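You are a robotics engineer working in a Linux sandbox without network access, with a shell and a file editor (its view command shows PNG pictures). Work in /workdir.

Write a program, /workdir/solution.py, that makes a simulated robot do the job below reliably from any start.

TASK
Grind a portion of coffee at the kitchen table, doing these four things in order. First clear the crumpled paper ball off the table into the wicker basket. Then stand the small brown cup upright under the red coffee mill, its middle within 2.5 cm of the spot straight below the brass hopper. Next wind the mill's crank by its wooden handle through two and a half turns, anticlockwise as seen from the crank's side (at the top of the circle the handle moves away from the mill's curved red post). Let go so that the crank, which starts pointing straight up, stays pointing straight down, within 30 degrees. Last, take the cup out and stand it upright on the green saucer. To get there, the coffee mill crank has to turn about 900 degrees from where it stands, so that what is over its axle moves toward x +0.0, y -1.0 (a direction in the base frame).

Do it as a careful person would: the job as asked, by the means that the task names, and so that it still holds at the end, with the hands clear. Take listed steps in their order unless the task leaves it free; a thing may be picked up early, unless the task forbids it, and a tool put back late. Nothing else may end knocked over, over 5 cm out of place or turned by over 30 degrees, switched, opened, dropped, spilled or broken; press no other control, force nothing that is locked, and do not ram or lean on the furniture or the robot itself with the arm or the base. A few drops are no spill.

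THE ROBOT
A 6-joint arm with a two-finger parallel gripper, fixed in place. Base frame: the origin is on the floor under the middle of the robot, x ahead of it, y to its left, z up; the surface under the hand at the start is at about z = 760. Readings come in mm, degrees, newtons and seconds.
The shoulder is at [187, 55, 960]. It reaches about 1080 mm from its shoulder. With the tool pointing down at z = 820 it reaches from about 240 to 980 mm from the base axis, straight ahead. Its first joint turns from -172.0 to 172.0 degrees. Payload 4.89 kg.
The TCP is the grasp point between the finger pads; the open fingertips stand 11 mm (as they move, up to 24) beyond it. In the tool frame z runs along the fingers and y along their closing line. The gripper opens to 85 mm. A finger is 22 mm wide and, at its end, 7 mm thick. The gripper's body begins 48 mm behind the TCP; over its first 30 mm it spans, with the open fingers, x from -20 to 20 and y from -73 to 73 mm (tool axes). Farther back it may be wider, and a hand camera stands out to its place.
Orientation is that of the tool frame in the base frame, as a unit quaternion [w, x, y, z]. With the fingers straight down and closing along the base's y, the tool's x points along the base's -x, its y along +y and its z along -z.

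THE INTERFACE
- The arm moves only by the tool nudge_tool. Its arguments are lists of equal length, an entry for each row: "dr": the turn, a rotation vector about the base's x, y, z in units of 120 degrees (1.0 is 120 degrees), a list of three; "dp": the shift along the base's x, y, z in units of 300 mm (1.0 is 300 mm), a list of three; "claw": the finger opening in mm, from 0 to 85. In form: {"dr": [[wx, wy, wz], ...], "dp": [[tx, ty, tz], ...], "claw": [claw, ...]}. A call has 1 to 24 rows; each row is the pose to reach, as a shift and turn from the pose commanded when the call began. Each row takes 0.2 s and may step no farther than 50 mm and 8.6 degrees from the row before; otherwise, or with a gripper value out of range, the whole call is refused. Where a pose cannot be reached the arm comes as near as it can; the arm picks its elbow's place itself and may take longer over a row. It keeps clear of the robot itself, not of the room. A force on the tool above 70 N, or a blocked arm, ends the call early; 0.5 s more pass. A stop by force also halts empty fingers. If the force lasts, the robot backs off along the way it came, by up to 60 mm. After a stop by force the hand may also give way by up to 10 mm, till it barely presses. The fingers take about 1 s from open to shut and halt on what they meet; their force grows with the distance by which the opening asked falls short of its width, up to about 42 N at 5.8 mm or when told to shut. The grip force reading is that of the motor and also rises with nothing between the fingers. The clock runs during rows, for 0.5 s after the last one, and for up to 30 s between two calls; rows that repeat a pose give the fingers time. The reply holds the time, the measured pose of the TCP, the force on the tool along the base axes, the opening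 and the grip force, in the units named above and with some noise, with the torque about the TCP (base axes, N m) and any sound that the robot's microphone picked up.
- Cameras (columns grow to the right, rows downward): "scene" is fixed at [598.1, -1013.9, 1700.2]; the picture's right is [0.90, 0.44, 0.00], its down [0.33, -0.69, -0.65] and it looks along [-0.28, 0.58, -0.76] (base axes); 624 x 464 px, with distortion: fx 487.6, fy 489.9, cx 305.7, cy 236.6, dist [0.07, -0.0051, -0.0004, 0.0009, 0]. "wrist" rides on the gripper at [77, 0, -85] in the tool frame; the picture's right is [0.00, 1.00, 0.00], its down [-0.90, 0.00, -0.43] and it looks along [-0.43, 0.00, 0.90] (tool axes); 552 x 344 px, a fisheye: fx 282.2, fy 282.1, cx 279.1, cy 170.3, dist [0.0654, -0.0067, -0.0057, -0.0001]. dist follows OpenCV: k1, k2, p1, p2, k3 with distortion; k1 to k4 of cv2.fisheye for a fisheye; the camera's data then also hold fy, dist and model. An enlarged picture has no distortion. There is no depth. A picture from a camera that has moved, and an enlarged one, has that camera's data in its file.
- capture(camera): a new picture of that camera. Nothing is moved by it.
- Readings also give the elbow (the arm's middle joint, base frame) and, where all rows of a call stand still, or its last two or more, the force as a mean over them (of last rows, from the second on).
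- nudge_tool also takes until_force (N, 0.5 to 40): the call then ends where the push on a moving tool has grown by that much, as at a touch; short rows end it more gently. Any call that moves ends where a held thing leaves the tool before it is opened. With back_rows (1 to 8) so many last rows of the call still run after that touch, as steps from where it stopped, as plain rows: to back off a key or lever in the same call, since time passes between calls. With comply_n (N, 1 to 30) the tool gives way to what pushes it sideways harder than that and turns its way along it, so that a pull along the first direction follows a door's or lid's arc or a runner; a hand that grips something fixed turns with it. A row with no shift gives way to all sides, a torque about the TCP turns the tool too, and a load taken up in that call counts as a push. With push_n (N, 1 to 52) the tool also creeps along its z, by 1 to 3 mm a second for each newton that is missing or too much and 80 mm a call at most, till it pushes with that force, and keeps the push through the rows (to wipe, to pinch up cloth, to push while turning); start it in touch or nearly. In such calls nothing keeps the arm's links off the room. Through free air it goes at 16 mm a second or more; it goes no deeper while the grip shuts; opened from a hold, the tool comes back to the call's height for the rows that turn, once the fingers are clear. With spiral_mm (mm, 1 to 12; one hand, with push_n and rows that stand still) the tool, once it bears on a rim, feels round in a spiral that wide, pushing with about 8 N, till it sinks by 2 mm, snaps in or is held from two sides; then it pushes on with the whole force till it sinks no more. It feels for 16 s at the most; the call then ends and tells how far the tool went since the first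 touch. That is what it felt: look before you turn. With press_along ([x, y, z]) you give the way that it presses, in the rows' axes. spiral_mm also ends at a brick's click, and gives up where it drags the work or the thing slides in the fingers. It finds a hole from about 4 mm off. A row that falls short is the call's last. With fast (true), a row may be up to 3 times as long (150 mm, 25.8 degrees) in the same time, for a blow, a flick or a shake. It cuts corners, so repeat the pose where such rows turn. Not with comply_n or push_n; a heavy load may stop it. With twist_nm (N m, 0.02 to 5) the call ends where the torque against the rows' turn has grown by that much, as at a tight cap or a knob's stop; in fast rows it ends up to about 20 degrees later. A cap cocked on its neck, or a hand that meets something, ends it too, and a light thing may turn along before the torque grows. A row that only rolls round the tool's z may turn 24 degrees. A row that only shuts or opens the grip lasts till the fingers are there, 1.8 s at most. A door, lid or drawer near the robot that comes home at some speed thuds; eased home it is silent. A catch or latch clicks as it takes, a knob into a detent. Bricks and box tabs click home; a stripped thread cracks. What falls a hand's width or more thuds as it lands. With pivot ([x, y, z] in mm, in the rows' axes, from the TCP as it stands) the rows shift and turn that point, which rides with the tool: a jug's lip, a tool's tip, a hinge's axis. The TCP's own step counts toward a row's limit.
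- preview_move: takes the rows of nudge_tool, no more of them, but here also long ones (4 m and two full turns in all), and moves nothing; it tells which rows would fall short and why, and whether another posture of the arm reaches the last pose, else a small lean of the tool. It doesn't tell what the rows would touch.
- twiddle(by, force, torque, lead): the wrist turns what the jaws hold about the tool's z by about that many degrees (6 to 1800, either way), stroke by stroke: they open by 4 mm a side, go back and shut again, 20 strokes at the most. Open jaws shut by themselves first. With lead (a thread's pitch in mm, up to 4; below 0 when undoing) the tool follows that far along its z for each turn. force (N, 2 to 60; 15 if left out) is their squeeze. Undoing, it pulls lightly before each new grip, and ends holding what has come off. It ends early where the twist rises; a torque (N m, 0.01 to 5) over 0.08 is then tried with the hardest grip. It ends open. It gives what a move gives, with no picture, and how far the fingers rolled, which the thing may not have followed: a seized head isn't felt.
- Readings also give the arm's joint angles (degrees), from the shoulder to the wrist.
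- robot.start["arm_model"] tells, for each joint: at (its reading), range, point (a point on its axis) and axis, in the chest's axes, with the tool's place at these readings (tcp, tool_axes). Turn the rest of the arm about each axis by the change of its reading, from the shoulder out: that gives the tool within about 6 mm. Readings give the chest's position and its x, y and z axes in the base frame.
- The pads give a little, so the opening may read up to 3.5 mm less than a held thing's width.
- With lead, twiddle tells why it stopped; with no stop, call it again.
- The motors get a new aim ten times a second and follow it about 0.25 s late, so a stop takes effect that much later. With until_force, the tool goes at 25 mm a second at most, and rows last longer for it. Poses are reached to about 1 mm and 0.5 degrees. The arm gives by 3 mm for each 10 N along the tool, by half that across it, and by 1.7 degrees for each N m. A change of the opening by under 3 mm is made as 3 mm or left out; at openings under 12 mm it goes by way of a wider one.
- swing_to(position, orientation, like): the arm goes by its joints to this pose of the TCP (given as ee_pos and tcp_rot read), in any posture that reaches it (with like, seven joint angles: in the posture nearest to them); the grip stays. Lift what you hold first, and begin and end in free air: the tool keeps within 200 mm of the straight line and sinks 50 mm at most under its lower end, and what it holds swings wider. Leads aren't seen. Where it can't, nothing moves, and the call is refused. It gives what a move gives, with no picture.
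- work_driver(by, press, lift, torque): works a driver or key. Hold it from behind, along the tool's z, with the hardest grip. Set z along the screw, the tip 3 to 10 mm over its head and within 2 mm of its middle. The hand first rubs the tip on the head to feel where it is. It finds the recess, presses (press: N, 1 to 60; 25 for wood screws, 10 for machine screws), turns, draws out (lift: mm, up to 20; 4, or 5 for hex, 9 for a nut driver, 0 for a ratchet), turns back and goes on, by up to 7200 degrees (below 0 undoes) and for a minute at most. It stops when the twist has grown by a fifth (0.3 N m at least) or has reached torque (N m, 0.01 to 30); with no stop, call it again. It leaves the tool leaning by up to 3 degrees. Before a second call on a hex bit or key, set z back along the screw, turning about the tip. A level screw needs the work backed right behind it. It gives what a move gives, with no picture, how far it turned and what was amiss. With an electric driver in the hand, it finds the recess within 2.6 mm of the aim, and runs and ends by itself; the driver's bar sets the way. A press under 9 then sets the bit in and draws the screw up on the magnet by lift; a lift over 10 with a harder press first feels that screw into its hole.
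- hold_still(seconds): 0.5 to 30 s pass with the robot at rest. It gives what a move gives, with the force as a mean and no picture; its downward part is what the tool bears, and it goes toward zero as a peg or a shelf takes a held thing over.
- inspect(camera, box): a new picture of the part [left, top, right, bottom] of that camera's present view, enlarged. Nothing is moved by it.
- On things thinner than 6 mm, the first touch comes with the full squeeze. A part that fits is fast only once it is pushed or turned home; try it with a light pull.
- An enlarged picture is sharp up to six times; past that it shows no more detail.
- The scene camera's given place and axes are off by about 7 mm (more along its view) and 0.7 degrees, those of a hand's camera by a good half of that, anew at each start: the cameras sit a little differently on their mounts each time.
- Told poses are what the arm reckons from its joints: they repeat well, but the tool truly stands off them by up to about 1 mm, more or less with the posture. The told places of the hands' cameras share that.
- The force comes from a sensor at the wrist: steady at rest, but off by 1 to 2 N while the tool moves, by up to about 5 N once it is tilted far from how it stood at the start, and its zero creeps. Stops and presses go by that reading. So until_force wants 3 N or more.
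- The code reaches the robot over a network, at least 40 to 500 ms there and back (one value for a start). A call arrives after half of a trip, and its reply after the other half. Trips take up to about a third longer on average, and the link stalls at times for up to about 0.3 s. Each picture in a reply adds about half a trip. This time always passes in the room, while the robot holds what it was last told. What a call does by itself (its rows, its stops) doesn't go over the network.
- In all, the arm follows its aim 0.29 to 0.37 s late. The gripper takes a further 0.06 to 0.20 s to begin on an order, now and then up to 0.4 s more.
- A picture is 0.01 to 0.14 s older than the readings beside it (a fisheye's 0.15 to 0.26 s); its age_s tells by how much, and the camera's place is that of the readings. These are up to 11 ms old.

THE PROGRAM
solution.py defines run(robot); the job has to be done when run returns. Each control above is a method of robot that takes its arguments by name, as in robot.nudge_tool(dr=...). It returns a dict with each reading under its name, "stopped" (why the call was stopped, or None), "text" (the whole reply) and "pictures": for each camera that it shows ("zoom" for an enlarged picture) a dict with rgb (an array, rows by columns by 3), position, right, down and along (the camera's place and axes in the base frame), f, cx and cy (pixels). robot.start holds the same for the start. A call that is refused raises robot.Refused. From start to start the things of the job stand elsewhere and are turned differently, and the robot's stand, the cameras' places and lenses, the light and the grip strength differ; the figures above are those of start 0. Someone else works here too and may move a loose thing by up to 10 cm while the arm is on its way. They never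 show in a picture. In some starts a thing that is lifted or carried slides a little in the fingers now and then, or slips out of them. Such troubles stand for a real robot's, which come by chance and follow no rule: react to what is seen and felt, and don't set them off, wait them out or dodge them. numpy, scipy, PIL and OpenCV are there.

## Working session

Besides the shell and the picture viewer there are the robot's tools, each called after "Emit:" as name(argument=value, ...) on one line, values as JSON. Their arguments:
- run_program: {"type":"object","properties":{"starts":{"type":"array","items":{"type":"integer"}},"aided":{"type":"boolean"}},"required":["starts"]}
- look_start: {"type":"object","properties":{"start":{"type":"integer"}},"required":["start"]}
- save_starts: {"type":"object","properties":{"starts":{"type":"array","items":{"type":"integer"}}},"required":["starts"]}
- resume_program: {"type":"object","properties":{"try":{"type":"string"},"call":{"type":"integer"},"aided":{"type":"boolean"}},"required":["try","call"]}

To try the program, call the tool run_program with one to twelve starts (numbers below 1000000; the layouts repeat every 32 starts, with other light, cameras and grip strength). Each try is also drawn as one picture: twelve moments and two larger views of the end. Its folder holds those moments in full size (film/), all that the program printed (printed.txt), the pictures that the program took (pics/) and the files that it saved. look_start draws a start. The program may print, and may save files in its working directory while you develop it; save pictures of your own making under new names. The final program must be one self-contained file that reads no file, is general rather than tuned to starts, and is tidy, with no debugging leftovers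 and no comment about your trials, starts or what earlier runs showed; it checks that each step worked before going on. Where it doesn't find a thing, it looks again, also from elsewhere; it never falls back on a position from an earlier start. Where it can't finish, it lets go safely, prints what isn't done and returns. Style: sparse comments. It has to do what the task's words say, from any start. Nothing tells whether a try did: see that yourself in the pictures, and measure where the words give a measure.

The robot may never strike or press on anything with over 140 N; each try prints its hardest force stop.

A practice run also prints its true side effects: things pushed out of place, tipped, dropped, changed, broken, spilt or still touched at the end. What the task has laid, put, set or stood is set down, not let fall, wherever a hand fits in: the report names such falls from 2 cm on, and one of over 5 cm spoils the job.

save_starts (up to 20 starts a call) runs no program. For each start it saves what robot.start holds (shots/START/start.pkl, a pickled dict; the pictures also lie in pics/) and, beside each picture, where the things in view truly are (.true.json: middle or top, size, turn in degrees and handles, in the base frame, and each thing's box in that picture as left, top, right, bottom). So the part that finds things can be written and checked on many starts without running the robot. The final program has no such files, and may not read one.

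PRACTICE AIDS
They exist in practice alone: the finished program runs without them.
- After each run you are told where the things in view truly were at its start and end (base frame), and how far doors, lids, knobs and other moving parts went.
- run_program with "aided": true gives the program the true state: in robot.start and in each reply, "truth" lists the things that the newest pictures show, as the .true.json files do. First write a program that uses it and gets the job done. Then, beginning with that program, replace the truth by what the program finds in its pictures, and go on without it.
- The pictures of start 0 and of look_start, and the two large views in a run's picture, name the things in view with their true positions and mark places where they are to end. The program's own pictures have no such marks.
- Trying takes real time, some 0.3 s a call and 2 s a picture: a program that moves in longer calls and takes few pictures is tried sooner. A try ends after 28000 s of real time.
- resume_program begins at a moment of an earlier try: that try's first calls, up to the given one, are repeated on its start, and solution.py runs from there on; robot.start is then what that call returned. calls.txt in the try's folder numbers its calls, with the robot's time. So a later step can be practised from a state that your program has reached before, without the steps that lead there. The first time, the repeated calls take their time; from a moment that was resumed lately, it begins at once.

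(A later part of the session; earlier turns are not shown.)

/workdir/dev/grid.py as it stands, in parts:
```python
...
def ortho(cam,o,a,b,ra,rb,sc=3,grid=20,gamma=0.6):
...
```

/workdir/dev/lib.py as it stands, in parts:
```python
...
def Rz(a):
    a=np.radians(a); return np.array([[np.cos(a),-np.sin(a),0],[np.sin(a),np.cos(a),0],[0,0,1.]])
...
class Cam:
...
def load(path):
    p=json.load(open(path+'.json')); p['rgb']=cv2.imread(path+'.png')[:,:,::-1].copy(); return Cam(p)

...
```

```bash
cd /workdir && cat dev/lib.py dev/collect.py dev/summ2.py dev/tri.py dev/grid.py dev/sheet.py
```

```text
import numpy as np, cv2, json, pickle
from scipy.spatial.transform import Rotation as Rot

def unit(v):
    v=np.asarray(v,float); return v/np.linalg.norm(v)
def Rz(a):
    a=np.radians(a); return np.array([[np.cos(a),-np.sin(a),0],[np.sin(a),np.cos(a),0],[0,0,1.]])
def q2R(q): return Rot.from_quat([q[1],q[2],q[3],q[0]]).as_matrix()
def R2q(R):
    q=Rot.from_matrix(R).as_quat(); return [float(q[3]),float(q[0]),float(q[1]),float(q[2])]
def frame(z,x):
    z=unit(z); x=np.asarray(x,float); x=unit(x-z*(x@z)); return np.column_stack([x,np.cross(z,x),z])

class Cam:
    def __init__(s,p):
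        s.rgb=p.get('rgb'); s.pos=np.array(p['position'],float)
        s.R=np.array([p['right'],p['down'],p['along']],float)
        s.f=np.array([p['f'],p.get('fy',p['f'])]); s.c=np.array([p['cx'],p['cy']])
        s.model=p.get('model'); s.dist=np.array(p.get('dist',[0]*5),float)
    def project(s,P):
        P=np.asarray(P,float); X=(P-s.pos)@s.R.T
        if s.model=='fisheye':
            r=np.hypot(X[...,0],X[...,1])+1e-9; t=np.arctan2(r,X[...,2]); k=s.dist; t2=t*t
            td=t*(1+t2*(k[0]+t2*(k[1]+t2*(k[2]+t2*k[3]))))
            u=X[...,:2]*(td/r)[...,None]
        else:
            x=X[...,0]/X[...,2]; y=X[...,1]/X[...,2]; k1,k2,p1,p2,k3=s.dist; r2=x*x+y*y
            g=1+r2*(k1+r2*(k2+r2*k3))
            u=np.stack([x*g+2*p1*x*y+p2*(r2+2*x*x),y*g+p1*(r2+2*y*y)+2*p2*x*y],-1)
        return u*s.f+s.c
    def ray(s,uv):
        u=(np.asarray(uv,float)-s.c)/s.f
        if s.model=='fisheye':
            td=np.linalg.norm(u,axis=-1)+1e-12; t=td.copy(); k=s.dist
            for _ in range(12):
                t2=t*t; t=td/(1+t2*(k[0]+t2*(k[1]+t2*(k[2]+t2*k[3]))))
            d=np.concatenate([u*(np.sin(t)/td)[...,None],np.cos(t)[...,None]],-1)
        else:
            k1,k2,p1,p2,k3=s.dist; x,y=u[...,0],u[...,1]
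            for _ in range(10):
                r2=x*x+y*y; g=1+r2*(k1+r2*(k2+r2*k3))
                x,y=(u[...,0]-2*p1*x*y-p2*(r2+2*x*x))/g,(u[...,1]-p1*(r2+2*y*y)-2*p2*x*y)/g
            d=np.stack([x,y,np.ones_like(x)],-1)
        d=d@s.R; return d/np.linalg.norm(d,axis=-1,keepdims=True)
    def plane(s,uv,z,n=(0,0,1)):
        d=s.ray(uv); n=np.array(n,float); return s.pos+d*((z-s.pos@n)/(d@n))[...,None]

def load(path):
    p=json.load(open(path+'.json')); p['rgb']=cv2.imread(path+'.png')[:,:,::-1].copy(); return Cam(p)

class Arm:
    def __init__(s,start):
        m=start['arm_model']; idx=[0,1,3,4,5,6]; c=np.array(start['chest position'])
        s.at=np.array(m['at'])[idx]; s.rng=np.array(m['range'])[idx]
        s.pt=np.array(m['point'])[idx]+c; s.ax=np.array([unit(m['axis'][i]) for i in idx])
        s.tcp=np.array(m['tcp'])+c; s.R=np.array(m['tool_axes']).T
    def fk(s,q):
        R=np.eye(3); t=np.zeros(3); P=[];A=[]
        for i in range(6):
            P.append(R@s.pt[i]+t); A.append(R@s.ax[i])
            r=Rot.from_rotvec(s.ax[i]*np.radians(q[i]-s.at[i])).as_matrix()
            t=t+R@(s.pt[i]-r@s.pt[i]); R=R@r
        return R@s.tcp+t,R@s.R,np.array(P),np.array(A)
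    def ik(s,p,R,q):
        q=np.array(q,float)
        for _ in range(60):
            pp,RR,P,A=s.fk(q)
            e=np.r_[(p-pp)/300,Rot.from_matrix(R@RR.T).as_rotvec()]
            if np.abs(e).max()<1e-4: return q
            J=np.vstack([np.cross(A,pp-P).T/300,A.T])
            d=np.linalg.solve(J.T@J+1e-4*np.eye(6),J.T@e); d*=min(1,0.3/np.abs(d).max())
            q=q+np.degrees(d)
        return None

class Bot:
    def __init__(s,robot):
        s.r=robot; s.take(robot.start); s.p=s.mp.copy(); s.R=s.mR.copy(); s.claw=min(85,s.last['width'])
    def take(s,r):
        s.last=r; s.mp=np.array(r['ee_pos'],float); s.mR=q2R(r['tcp_rot']); s.q=np.array(r['joint angles'])[[0,1,3,4,5,6]]
    def rows(s,poses,claw=None,**kw):
        if claw is not None: s.claw=claw
        for i in range(0,len(poses),24):
            ch=poses[i:i+24]
            dp=[((p-s.p)/300).tolist() for p,R in ch]
            dr=[(np.degrees(Rot.from_matrix(R@s.R.T).as_rotvec())/120).tolist() for p,R in ch]
            r=s.r.nudge_tool(dr=dr,dp=dp,claw=[float(s.claw)]*len(ch),**kw); s.take(r)
            if r['stopped']:
                s.p,s.R=s.mp.copy(),s.mR.copy(); print('STOP',r['stopped']); return r
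            s.p,s.R=ch[-1][0].copy(),ch[-1][1].copy()
        return r
    def go(s,p,R=None,step=40,ang=7,claw=None,**kw):
        p=np.array(p,float); R=s.R if R is None else R
        w=Rot.from_matrix(R@s.R.T).as_rotvec()
        n=int(max(1,np.ceil(np.linalg.norm(p-s.p)/step),np.ceil(np.degrees(np.linalg.norm(w))/ang)))
        return s.rows([(s.p+(p-s.p)*k/n,Rot.from_rotvec(w*k/n).as_matrix()@s.R) for k in range(1,n+1)],claw,**kw)
    def zoom(s,cam,base,P,rad):
        c=Cam(base); u=c.project(P); r=rad*c.f[0]/np.linalg.norm(P-c.pos)
        h,w=c.rgb.shape[:2]
        box=[int(max(0,u[0]-r)),int(max(0,u[1]-r)),int(min(w,u[0]+r)),int(min(h,u[1]+r))]
        return s.r.inspect(camera=cam,box=box)['pictures']['zoom']

UP=np.array([0,0,1.])
def hdir(a):
    a=np.radians(a); return np.array([np.cos(a),np.sin(a),0.])
def lean(az,tilt,side=-1):
    """tool whose body leans toward azimuth az; side=-1: camera on the lower (outer) side"""
    t=np.radians(tilt); h=hdir(az)
    return frame(-h*np.sin(t)-UP*np.cos(t), side*(-h*np.cos(t)+UP*np.sin(t)))
def aik(p,R):
    z=R[:,2]; W=p-242*z-np.array([60,0,960.]); rho=np.hypot(W[0],W[1])
    j1=np.arctan2(W[1],W[0])-np.arcsin(134/rho); a=np.array([np.cos(j1),np.sin(j1),0]); l=np.cross(UP,a)
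    e=unit(np.cross(z,l)); V=W-100*e; u,v=V@a,V[2]
    c=(u*u+v*v-425**2-392**2)/(2*425*392)
    if abs(c)>1: return None
    j3=np.arccos(c); j2=np.arctan2(u,v)-np.arctan2(392*np.sin(j3),425+392*np.cos(j3))
    j4=j2+j3+np.arctan2(e[2],e@a)
    j5=np.arccos(z@l)
    x=R[:,0]; j6=np.arctan2(np.cross(-e,x)@z,-e@x)
    return np.degrees([j1,j2,j3,j4,j5,j6])
import pickle
def run(robot):
    hand=Hand(robot); arm=Arm(robot.start)
    T={t['name']:t for t in robot.start['truth']}
    O=np.array(T['spot under the coffee mill']['top']); yaw=T['spot under the coffee mill']['yaw']; M=turn(UP,yaw)
    w=View(robot.start['pictures']['wrist']); tp,tr=hand.measured
    cp,cr=tr.T@(w.position-tp),tr.T@w.axes
    centre=O+M@[-120,-80,0]
    home=bearing(arm.base-centre)
    out=[]
    order=np.arange(-120,121,40)
    if hand.joints[5]<0: order=order[::-1]
    for k in order:
        o=heading(home+k)
        for rad,h in ((220,540),(180,520),(140,500),(100,480)):
            C=centre+o*rad+UP*h; aim=centre-o*130
            z=unit(aim-C); Rc=axes(z,np.cross(-o,z)); R=Rc@cr.T; P=C-R@cp
            q=arm.joints(P,R)
            if not np.isnan(q).any(): break
        else:
            print('unreachable',k); continue
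        n=int(np.abs(q-hand.joints).max()/4.5)+2
        while True:
            pos,rot=arm.chain(np.linspace(hand.joints,q,n+1))[4:]
            if np.linalg.norm(np.diff(pos,axis=0),axis=1).max()<45 and np.degrees(Rotation.from_matrix(rot[1:]@rot[:-1].transpose(0,2,1)).magnitude()).max()<7.5: break
            n+=2
        print(k,rad,np.round(q),'minz',pos[:,2].min()-760,hand.follow((pos,rot)),np.round(hand.measured[0]-P,1))
        r=robot.capture(camera='wrist'); d=r['pictures']['wrist']
        for t in r['truth']: T[t['name']]=t
        out.append((d,hand.measured))
    sc=robot.capture(camera='scene')['pictures']['scene']
    pickle.dump(dict(views=out,truth=T,scene0=robot.start['pictures']['scene'],wrist0=robot.start['pictures']['wrist'],scene=sc,start={k:v for k,v in robot.start.items() if k!='pictures'}),open('survey.pkl','wb'))
import pickle, json, numpy as np
def truth(i):
    t={}
    for c in ('scene','wrist'):
        for x in json.load(open(f'shots/{i}/pics/000_{c}.true.json'))['things']:
            t.setdefault(x['name'],x)
    return t
if __name__=='__main__':
  for i in range(32):
    s=pickle.load(open(f'shots/{i}/start.pkl','rb'))
    t=truth(i)
    sp=t['spot under the coffee mill']; o=np.array(sp['top']); a=np.radians(sp['yaw'])
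    R=np.array([[np.cos(a),-np.sin(a),0],[np.sin(a),np.cos(a),0],[0,0,1]])
    L=lambda p: np.round((R.T@(np.array(p)-o))[:2]).astype(int).tolist()
    g=lambda n: L(t[n]['centre']) if n in t else None
    print(i,'yaw',int(sp['yaw']),'spot',o[:2].astype(int).tolist(),'robot',L([0,0,0]),'ball',g('paper ball'),'bask',g('wicker basket'),'cup',g('coffee cup'),int((t['coffee cup']['yaw']-sp['yaw']+180)%360-180),'sauc',g('glass saucer'),'ee',L(s['ee_pos']),'cam',L(s['pictures']['scene']['position']))
import sys; sys.path.insert(0,'/workdir/dev')
from lib import *
from summ2 import truth
def mill(i):
    sp=truth(i)['spot under the coffee mill']; return np.array(sp['top']),Rz(sp['yaw'])
def tri(obs):
    A=np.zeros((3,3)); b=np.zeros(3); L=[]
    for i,cam,uv in obs:
        c=load(f'/workdir/shots/{i}/pics/000_{cam}'); O,M=mill(i); d=M.T@c.ray(np.array(uv,float)); p=M.T@(c.pos-O)
        P=np.eye(3)-np.outer(d,d); A+=P; b+=P@p; L.append((P,p))
    x=np.linalg.solve(A,b); return np.round(x),[round(np.linalg.norm(P@(x-p))) for P,p in L]
if __name__=='__main__':
    print('chair L',tri([(0,'scene',(494,155)),(1,'scene',(998-624,114)),(3,'scene',(315,582-464)),(4,'scene',(1113-624,648-464)),(6,'scene',(379,1071-928)),(12,'scene',(1187-624,692-464))]))
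    print('chair R',tri([(1,'scene',(1138-624,97)),(3,'scene',(412,553-464)),(6,'scene',(522,1068-928)),(2,'scene',(1834-1248,96))]))
    print('lever',tri([(0,'scene',(551,283)),(1,'scene',(1158-624,183)),(3,'scene',(472,597-464)),(4,'scene',(1135-624,780-464)),(6,'scene',(527,1097-928)),(12,'scene',(1138-624,782-464))]))
    print('roll',tri([(0,'scene',(105,156)),(3,'scene',(48,800-464)),(4,'scene',(752-624,624-464)),(12,'scene',(835-624,586-464))]))
import sys; sys.path.insert(0,'/workdir/dev')
from lib import *
def ortho(cam,o,a,b,ra,rb,sc=3,grid=20,gamma=0.6):
    A=np.arange(ra[0],ra[1],1/sc); B=np.arange(rb[0],rb[1],1/sc)
    P=o+A[None,:,None]*a+B[:,None,None]*b
    u=cam.project(P).astype(np.float32)
    im=cv2.remap(cam.rgb,u[...,0],u[...,1],cv2.INTER_CUBIC)
    im=(255*(im/255.)**gamma).astype(np.uint8)[:,:,::-1].copy()
    ov=im.copy()
    for x in range(int(np.ceil(ra[0]/grid))*grid,ra[1],grid):
        X=int((x-ra[0])*sc); cv2.line(ov,(X,0),(X,im.shape[0]),(255,255,0),1); cv2.putText(im,str(x),(X+1,12),0,0.38,(0,0,255),1)
    for y in range(int(np.ceil(rb[0]/grid))*grid,rb[1],grid):
        Y=int((y-rb[0])*sc); cv2.line(ov,(0,Y),(im.shape[1],Y),(255,255,0),1); cv2.putText(im,str(y),(1,Y-2),0,0.38,(0,0,255),1)
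    return cv2.addWeighted(im,0.75,ov,0.25,0)
import sys,glob,cv2,numpy as np,os
d=sys.argv[1]; fs=sorted(glob.glob(d+'/pics/*.png'))
if len(sys.argv)>2:
    a,b=int(sys.argv[2]),int(sys.argv[3]); fs=[f for f in fs if a<=int(os.path.basename(f)[:3])<=b]
W,H=(440,290) if len(fs)<=16 else (360,240); C=4 if len(fs)<=16 else 5
def fit(f):
    im=cv2.imread(f); o=np.zeros((H,W,3),np.uint8); s=min(H/im.shape[0],W/im.shape[1]); r=cv2.resize(im,None,fx=s,fy=s,interpolation=cv2.INTER_AREA)[:H,:W]; o[:r.shape[0],:r.shape[1]]=r
    cv2.putText(o,os.path.basename(f)[:-4],(3,16),0,0.55,(255,0,0),2); return o
ims=[fit(f) for f in fs]
while len(ims)%C: ims.append(np.zeros((H,W,3),np.uint8))
cv2.imwrite('/workdir/view/s.jpg',np.vstack([np.hstack(ims[i:i+C]) for i in range(0,len(ims),C)]),[1,90])
```

View /workdir/start0/pics/000_scene.png

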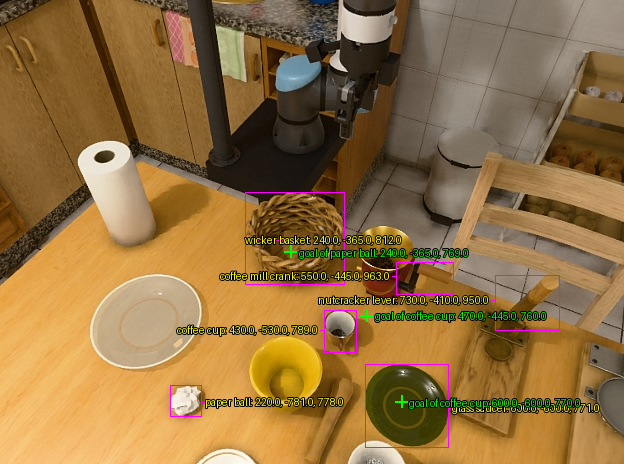

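```bash
cd /workdir && python3 dev/sheet.py runs/012_start32 && cat shots/0/pics/000_scene.true.json | head -c 2500; echo; python3 dev/summ2.py
```

```text
{"time_s": 0.0, "things": [{"name": "paper ball", "centre": [220.0, -781.0, 778.0], "size": [63.0, 55.0, 35.0], "yaw": 56.0, "tilt": 0, "foot_top_z": [760.0, 795.0], "box": [170, 385, 201, 416]}, {"name": "wicker basket", "centre": [240.0, -365.0, 812.0], "size": [222.0, 222.0, 104.0], "yaw": -101.0, "tilt": 0, "foot_top_z": [760.0, 864.0], "box": [245, 192, 344, 284]}, {"name": "coffee cup", "centre": [430.0, -530.0, 789.0], "size": [85.0, 63.0, 59.0], "yaw": -63.0, "tilt": 0, "foot_top_z": [760.0, 819.0], "box": [324, 310, 356, 352]}, {"name": "spot under the coffee mill", "top": [470.0, -445.0, 760.0], "size": [80.0, 80.0], "yaw": 0.0}, {"name": "coffee mill crank", "centre": [550.0, -445.0, 963.0], "handles": [[570.0, -445.0, 986.0]], "moves": "turns", "axis": [1.0, 0.0, 0.0], "pivot": [520.0, -445.0, 915.0], "now": 0.0, "shut_open": [0.0, 360.0], "box": [396, 262, 453, 294]}, {"name": "glass saucer", "centre": [600.0, -600.0, 771.0], "size": [158.0, 158.0, 22.0], "yaw": 0.0, "tilt": 0, "foot_top_z": [760.0, 782.0], "box": [365, 364, 448, 447]}, {"name": "nutcracker lever", "centre": [730.0, -410.0, 950.0], "moves": "turns", "axis": [1.0, 0.0, 0.0], "pivot": [730.0, -365.0, 826.0], "now": 0.0, "shut_open": [0.0, 76.0], "box": [495, 275, 559, 330]}]}
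0 yaw 0 spot [470, -445] robot [-470, 445] ball [-250, -336] bask [-230, 80] cup [-40, -85] -63 sauc [130, -155] ee [-113, 95] cam [128, -569]
1 yaw 135 spot [230, 612] robot [-270, 595] ball [-211, -187] bask [-380, 62] cup [-91, 117] 172 sauc [130, -154] ee [-346, 90] cam [-246, -556]
2 yaw 90 spot [545, 370] robot [-370, 545] ball [-240, -213] bask [-376, 71] cup [-117, 100] 49 sauc [130, -155] ee [71, 304] cam [-162, -498]
3 yaw 45 spot [576, -194] robot [-270, 544] ball [-227, -284] bask [-324, 35] cup [-114, -45] -105 sauc [130, -156] ee [161, 328] cam [-485, -570]
4 yaw 0 spot [570, -445] robot [-570, 445] ball [-213, -290] bask [-338, 98] cup [-33, -83] -135 sauc [130, -155] ee [-374, -38] cam [195, -492]
5 yaw 90 spot [595, 220] robot [-220, 595] ball [-251, -327] bask [-418, 55] cup [-192, 72] 140 sauc [130, -155] ee [263, 250] cam [-229, -714]
6 yaw 135 spot [265, 506] robot [-170, 545] ball [-233, -225] bask [-340, 91] cup [-80, -77] 76 sauc [129, -155] ee [22, 82] cam [-168, -715]
7 yaw 135 spot [194, 576] robot [-270, 544] ball [-232, -182] bask [-387, 79] cup [-110, -57] 19 sauc [130, -156] ee [-478, -48] cam [-235, -558]
8 yaw 135 spot [230, 612] robot [-270, 595] ball [-238, -281] bask [-370, 77] cup [-126, -3] -108 sauc [130, -154] ee [-49, 147] cam [-7, -607]
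9 yaw 45 spot [647, -124] robot [-370, 545] ball [-220, -305] bask [-415, 37] cup [-184, 119] -84 sauc [131, -155] ee [-173, 20] cam [-177, -687]
10 yaw 135 spot [301, 612] robot [-220, 646] ball [-255, -278] bask [-387, 91] cup [-134, -42] 137 sauc [130, -154] ee [-162, 184] cam [211, -611]
11 yaw 90 spot [595, 220] robot [-220, 595] ball [-225, -333] bask [-350, 88] cup [-130, -39] -9 sauc [130, -155] ee [-88, 23] cam [-514, -419]
12 yaw 45 spot [718, 18] robot [-520, 495] ball [-229, -373] bask [-388, 63] cup [-83, -45] 154 sauc [129, -155] ee [-430, -52] cam [454, -505]
13 yaw 90 spot [595, 220] robot [-220, 595] ball [-245, -154] bask [-399, 52] cup [-115, 111] -127 sauc [130, -155] ee [230, 299] cam [-376, -765]
14 yaw 45 spot [576, -195] robot [-269, 545] ball [-99, -105] bask [-341, 55] cup [-156, 1] -111 sauc [131, -155] ee [0, -5] cam [-184, -640]
15 yaw 45 spot [541, -230] robot [-220, 545] ball [-249, -240] bask [-368, -15] cup [-93, 57] 29 sauc [130, -154] ee [-243, 47] cam [347, 435]
16 yaw 90 spot [445, 370] robot [-370, 445] ball [-213, -290] bask [-336, 74] cup [-108, 80] -110 sauc [130, -155] ee [87, 318] cam [-524, -574]
17 yaw 90 spot [645, 220] robot [-220, 645] ball [-203, -294] bask [-415, 83] cup [-77, -44] -105 sauc [130, -155] ee [94, 181] cam [342, -391]
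18 yaw 0 spot [370, -545] robot [-370, 545] ball [-218, -290] bask [-382, 48] cup [-158, 37] 99 sauc [130, -155] ee [-306, 100] cam [-344, -611]
19 yaw 90 spot [445, 570] robot [-570, 445] ball [-248, -285] bask [-381, 29] cup [-84, -89] 154 sauc [130, -155] ee [-305, -132] cam [203, -734]
20 yaw 45 spot [541, -230] robot [-220, 545] ball [-261, -342] bask [-385, 52] cup [-121, 2] -173 sauc [130, -154] ee [126, 104] cam [211, -633]
21 yaw 45 spot [576, -194] robot [-270, 544] ball [-248, -340] bask [-422, 91] cup [-205, 109] -86 sauc [130, -156] ee [-46, 31] cam [-720, -903]
22 yaw 90 spot [445, 470] robot [-470, 445] ball [-223, -179] bask [-321, 82] cup [-148, -54] 71 sauc [130, -155] ee [-84, 39] cam [-323, -468]
23 yaw 135 spot [265, 576] robot [-220, 595] ball [-206, -234] bask [-360, 67] cup [-115, -59] -161 sauc [130, -156] ee [216, 285] cam [-357, -617]
24 yaw 90 spot [595, 220] robot [-220, 595] ball [-254, -317] bask [-368, -15] cup [-130, -67] 13 sauc [130, -155] ee [46, 161] cam [-350, -532]
25 yaw 90 spot [545, 270] robot [-270, 545] ball [-230, -237] bask [-285, 68] cup [-92, 98] -107 sauc [130, -155] ee [-205, 110] cam [-227, -534]
26 yaw 90 spot [445, 470] robot [-470, 445] ball [-249, -348] bask [-402, 64] cup [-141, 115] 59 sauc [130, -155] ee [-444, -76] cam [-393, -675]
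27 yaw 90 spot [595, 220] robot [-220, 595] ball [-232, -291] bask [-419, 96] cup [-203, 83] 48 sauc [130, -155] ee [232, 266] cam [95, -937]
28 yaw 90 spot [595, 220] robot [-220, 595] ball [-251, -229] bask [-407, 69] cup [-200, 128] -64 sauc [130, -155] ee [-33, 159] cam [292, -613]
29 yaw 135 spot [265, 576] robot [-220, 595] ball [-220, -250] bask [-412, 35] cup [-101, -83] 27 sauc [130, -156] ee [-485, 101] cam [83, -690]
30 yaw 90 spot [595, 220] robot [-220, 595] ball [-259, -210] bask [-364, 71] cup [-78, 114] 108 sauc [130, -155] ee [186, 200] cam [-323, -634]
31 yaw 90 spot [595, 220] robot [-220, 595] ball [-229, -234] bask [-320, 50] cup [-15, -80] -20 sauc [130, -155] ee [-367, 54] cam [-104, -493]
```

View /workdir/view/s.jpg

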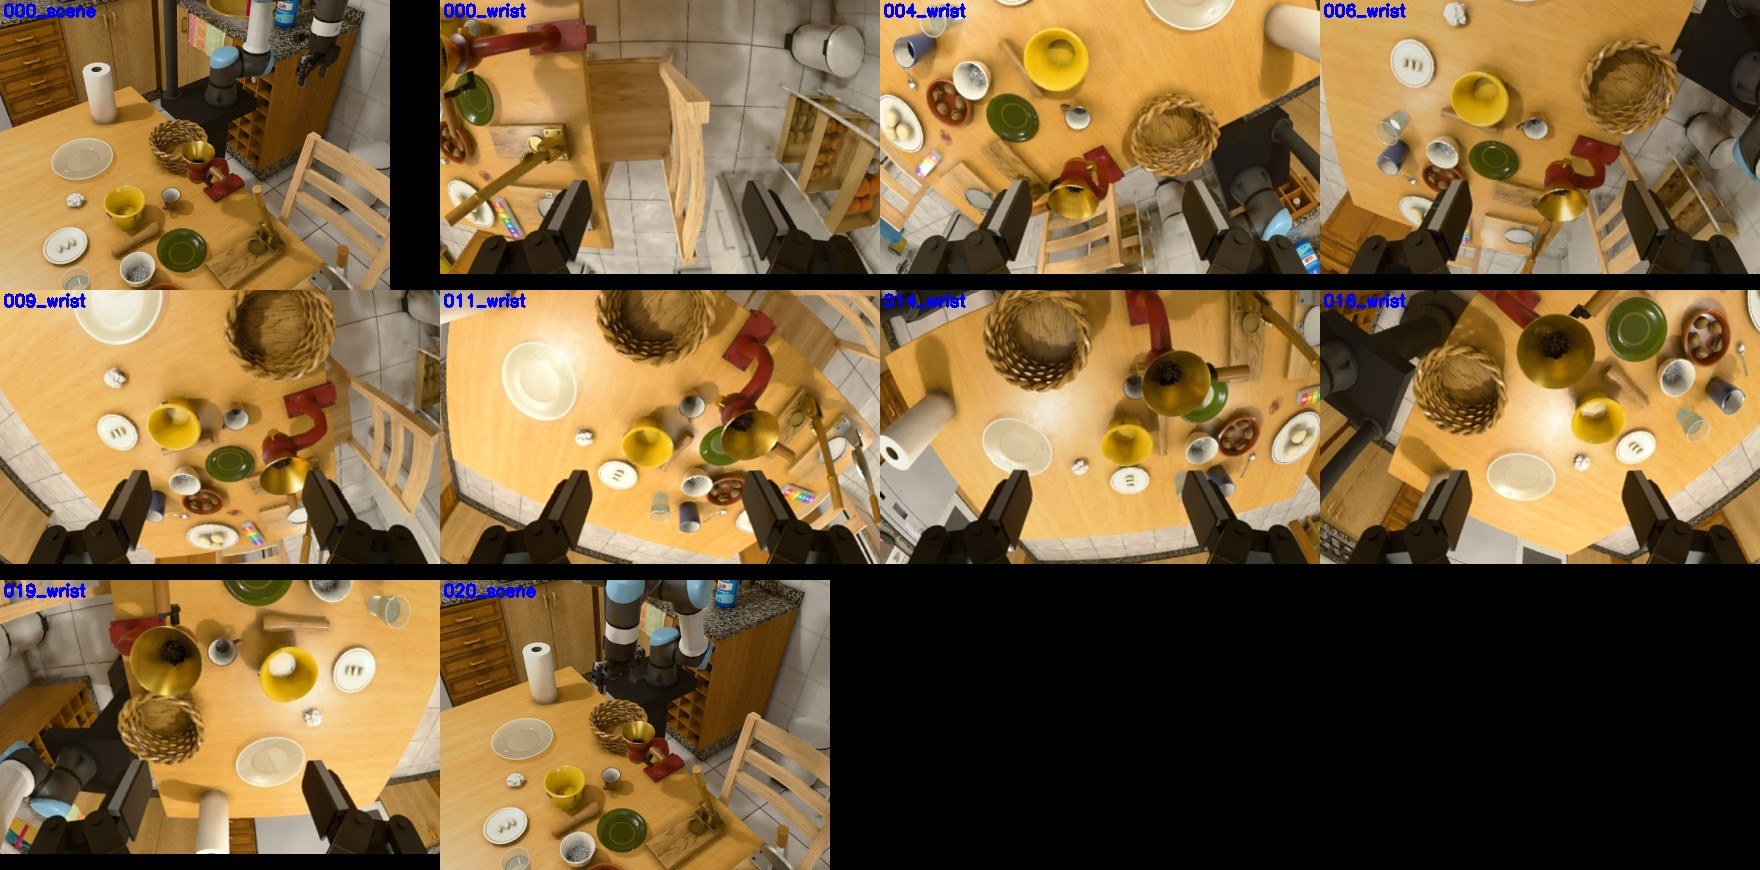

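```bash
cd /workdir && cat > dev/t2.py <<'EOF'
import sys; sys.path.insert(0,'/workdir/dev')
from lib import *; from grid import ortho
d=pickle.load(open('/workdir/runs/012_start32/survey.pkl','rb'))
sp=d['truth']['spot under the coffee mill']; O=np.array(sp['top']); M=Rz(sp['yaw'])
ims=[]
for k,h in ((0,16),(6,16)):
    c=Cam(d['views'][k][0])
    ims.append(ortho(c,O+[0,0,h],M[:,0],-M[:,1],(-300,340),(-200,400),sc=1.4,grid=50,gamma=1))
cv2.imwrite('/workdir/view/s.jpg',np.hstack(ims))
print({k:(v.get('centre'),v.get('size'),v.get('yaw')) for k,v in d['truth'].items()})
print(d['start'].keys()); print(d['views'][0][0].keys())
EOF
python3 dev/t2.py
```

```text
{'paper ball': ([220.0, -781.0, 778.0], [63.0, 55.0, 35.0], 56.0), 'wicker basket': ([240.0, -365.0, 812.0], [222.0, 222.0, 104.0], -101.0), 'coffee cup': ([430.0, -530.0, 789.0], [85.0, 63.0, 59.0], -63.0), 'spot under the coffee mill': (None, [80.0, 80.0], 0.0), 'coffee mill crank': ([550.0, -445.0, 963.0], None, None), 'glass saucer': ([600.0, -600.0, 771.0], [158.0, 158.0, 22.0], 0.0), 'nutcracker lever': ([730.0, -410.0, 950.0], None, None), 'mortar': ([380.0, -670.0, 804.0], [136.0, 136.0, 88.0], 0.0)}
dict_keys(['stopped', 'text', 't', 'ee_pos', 'tcp_rot', 'force', 'ft_torque', 'width', 'grasp_force', 'joint angles', 'elbow', 'chest position', 'chest axes', 'truth', 'arm_model'])
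dict_keys(['position', 'right', 'down', 'along', 'f', 'cx', 'cy', 'fy', 'dist', 'model', 'age_s', 'rgb'])
```

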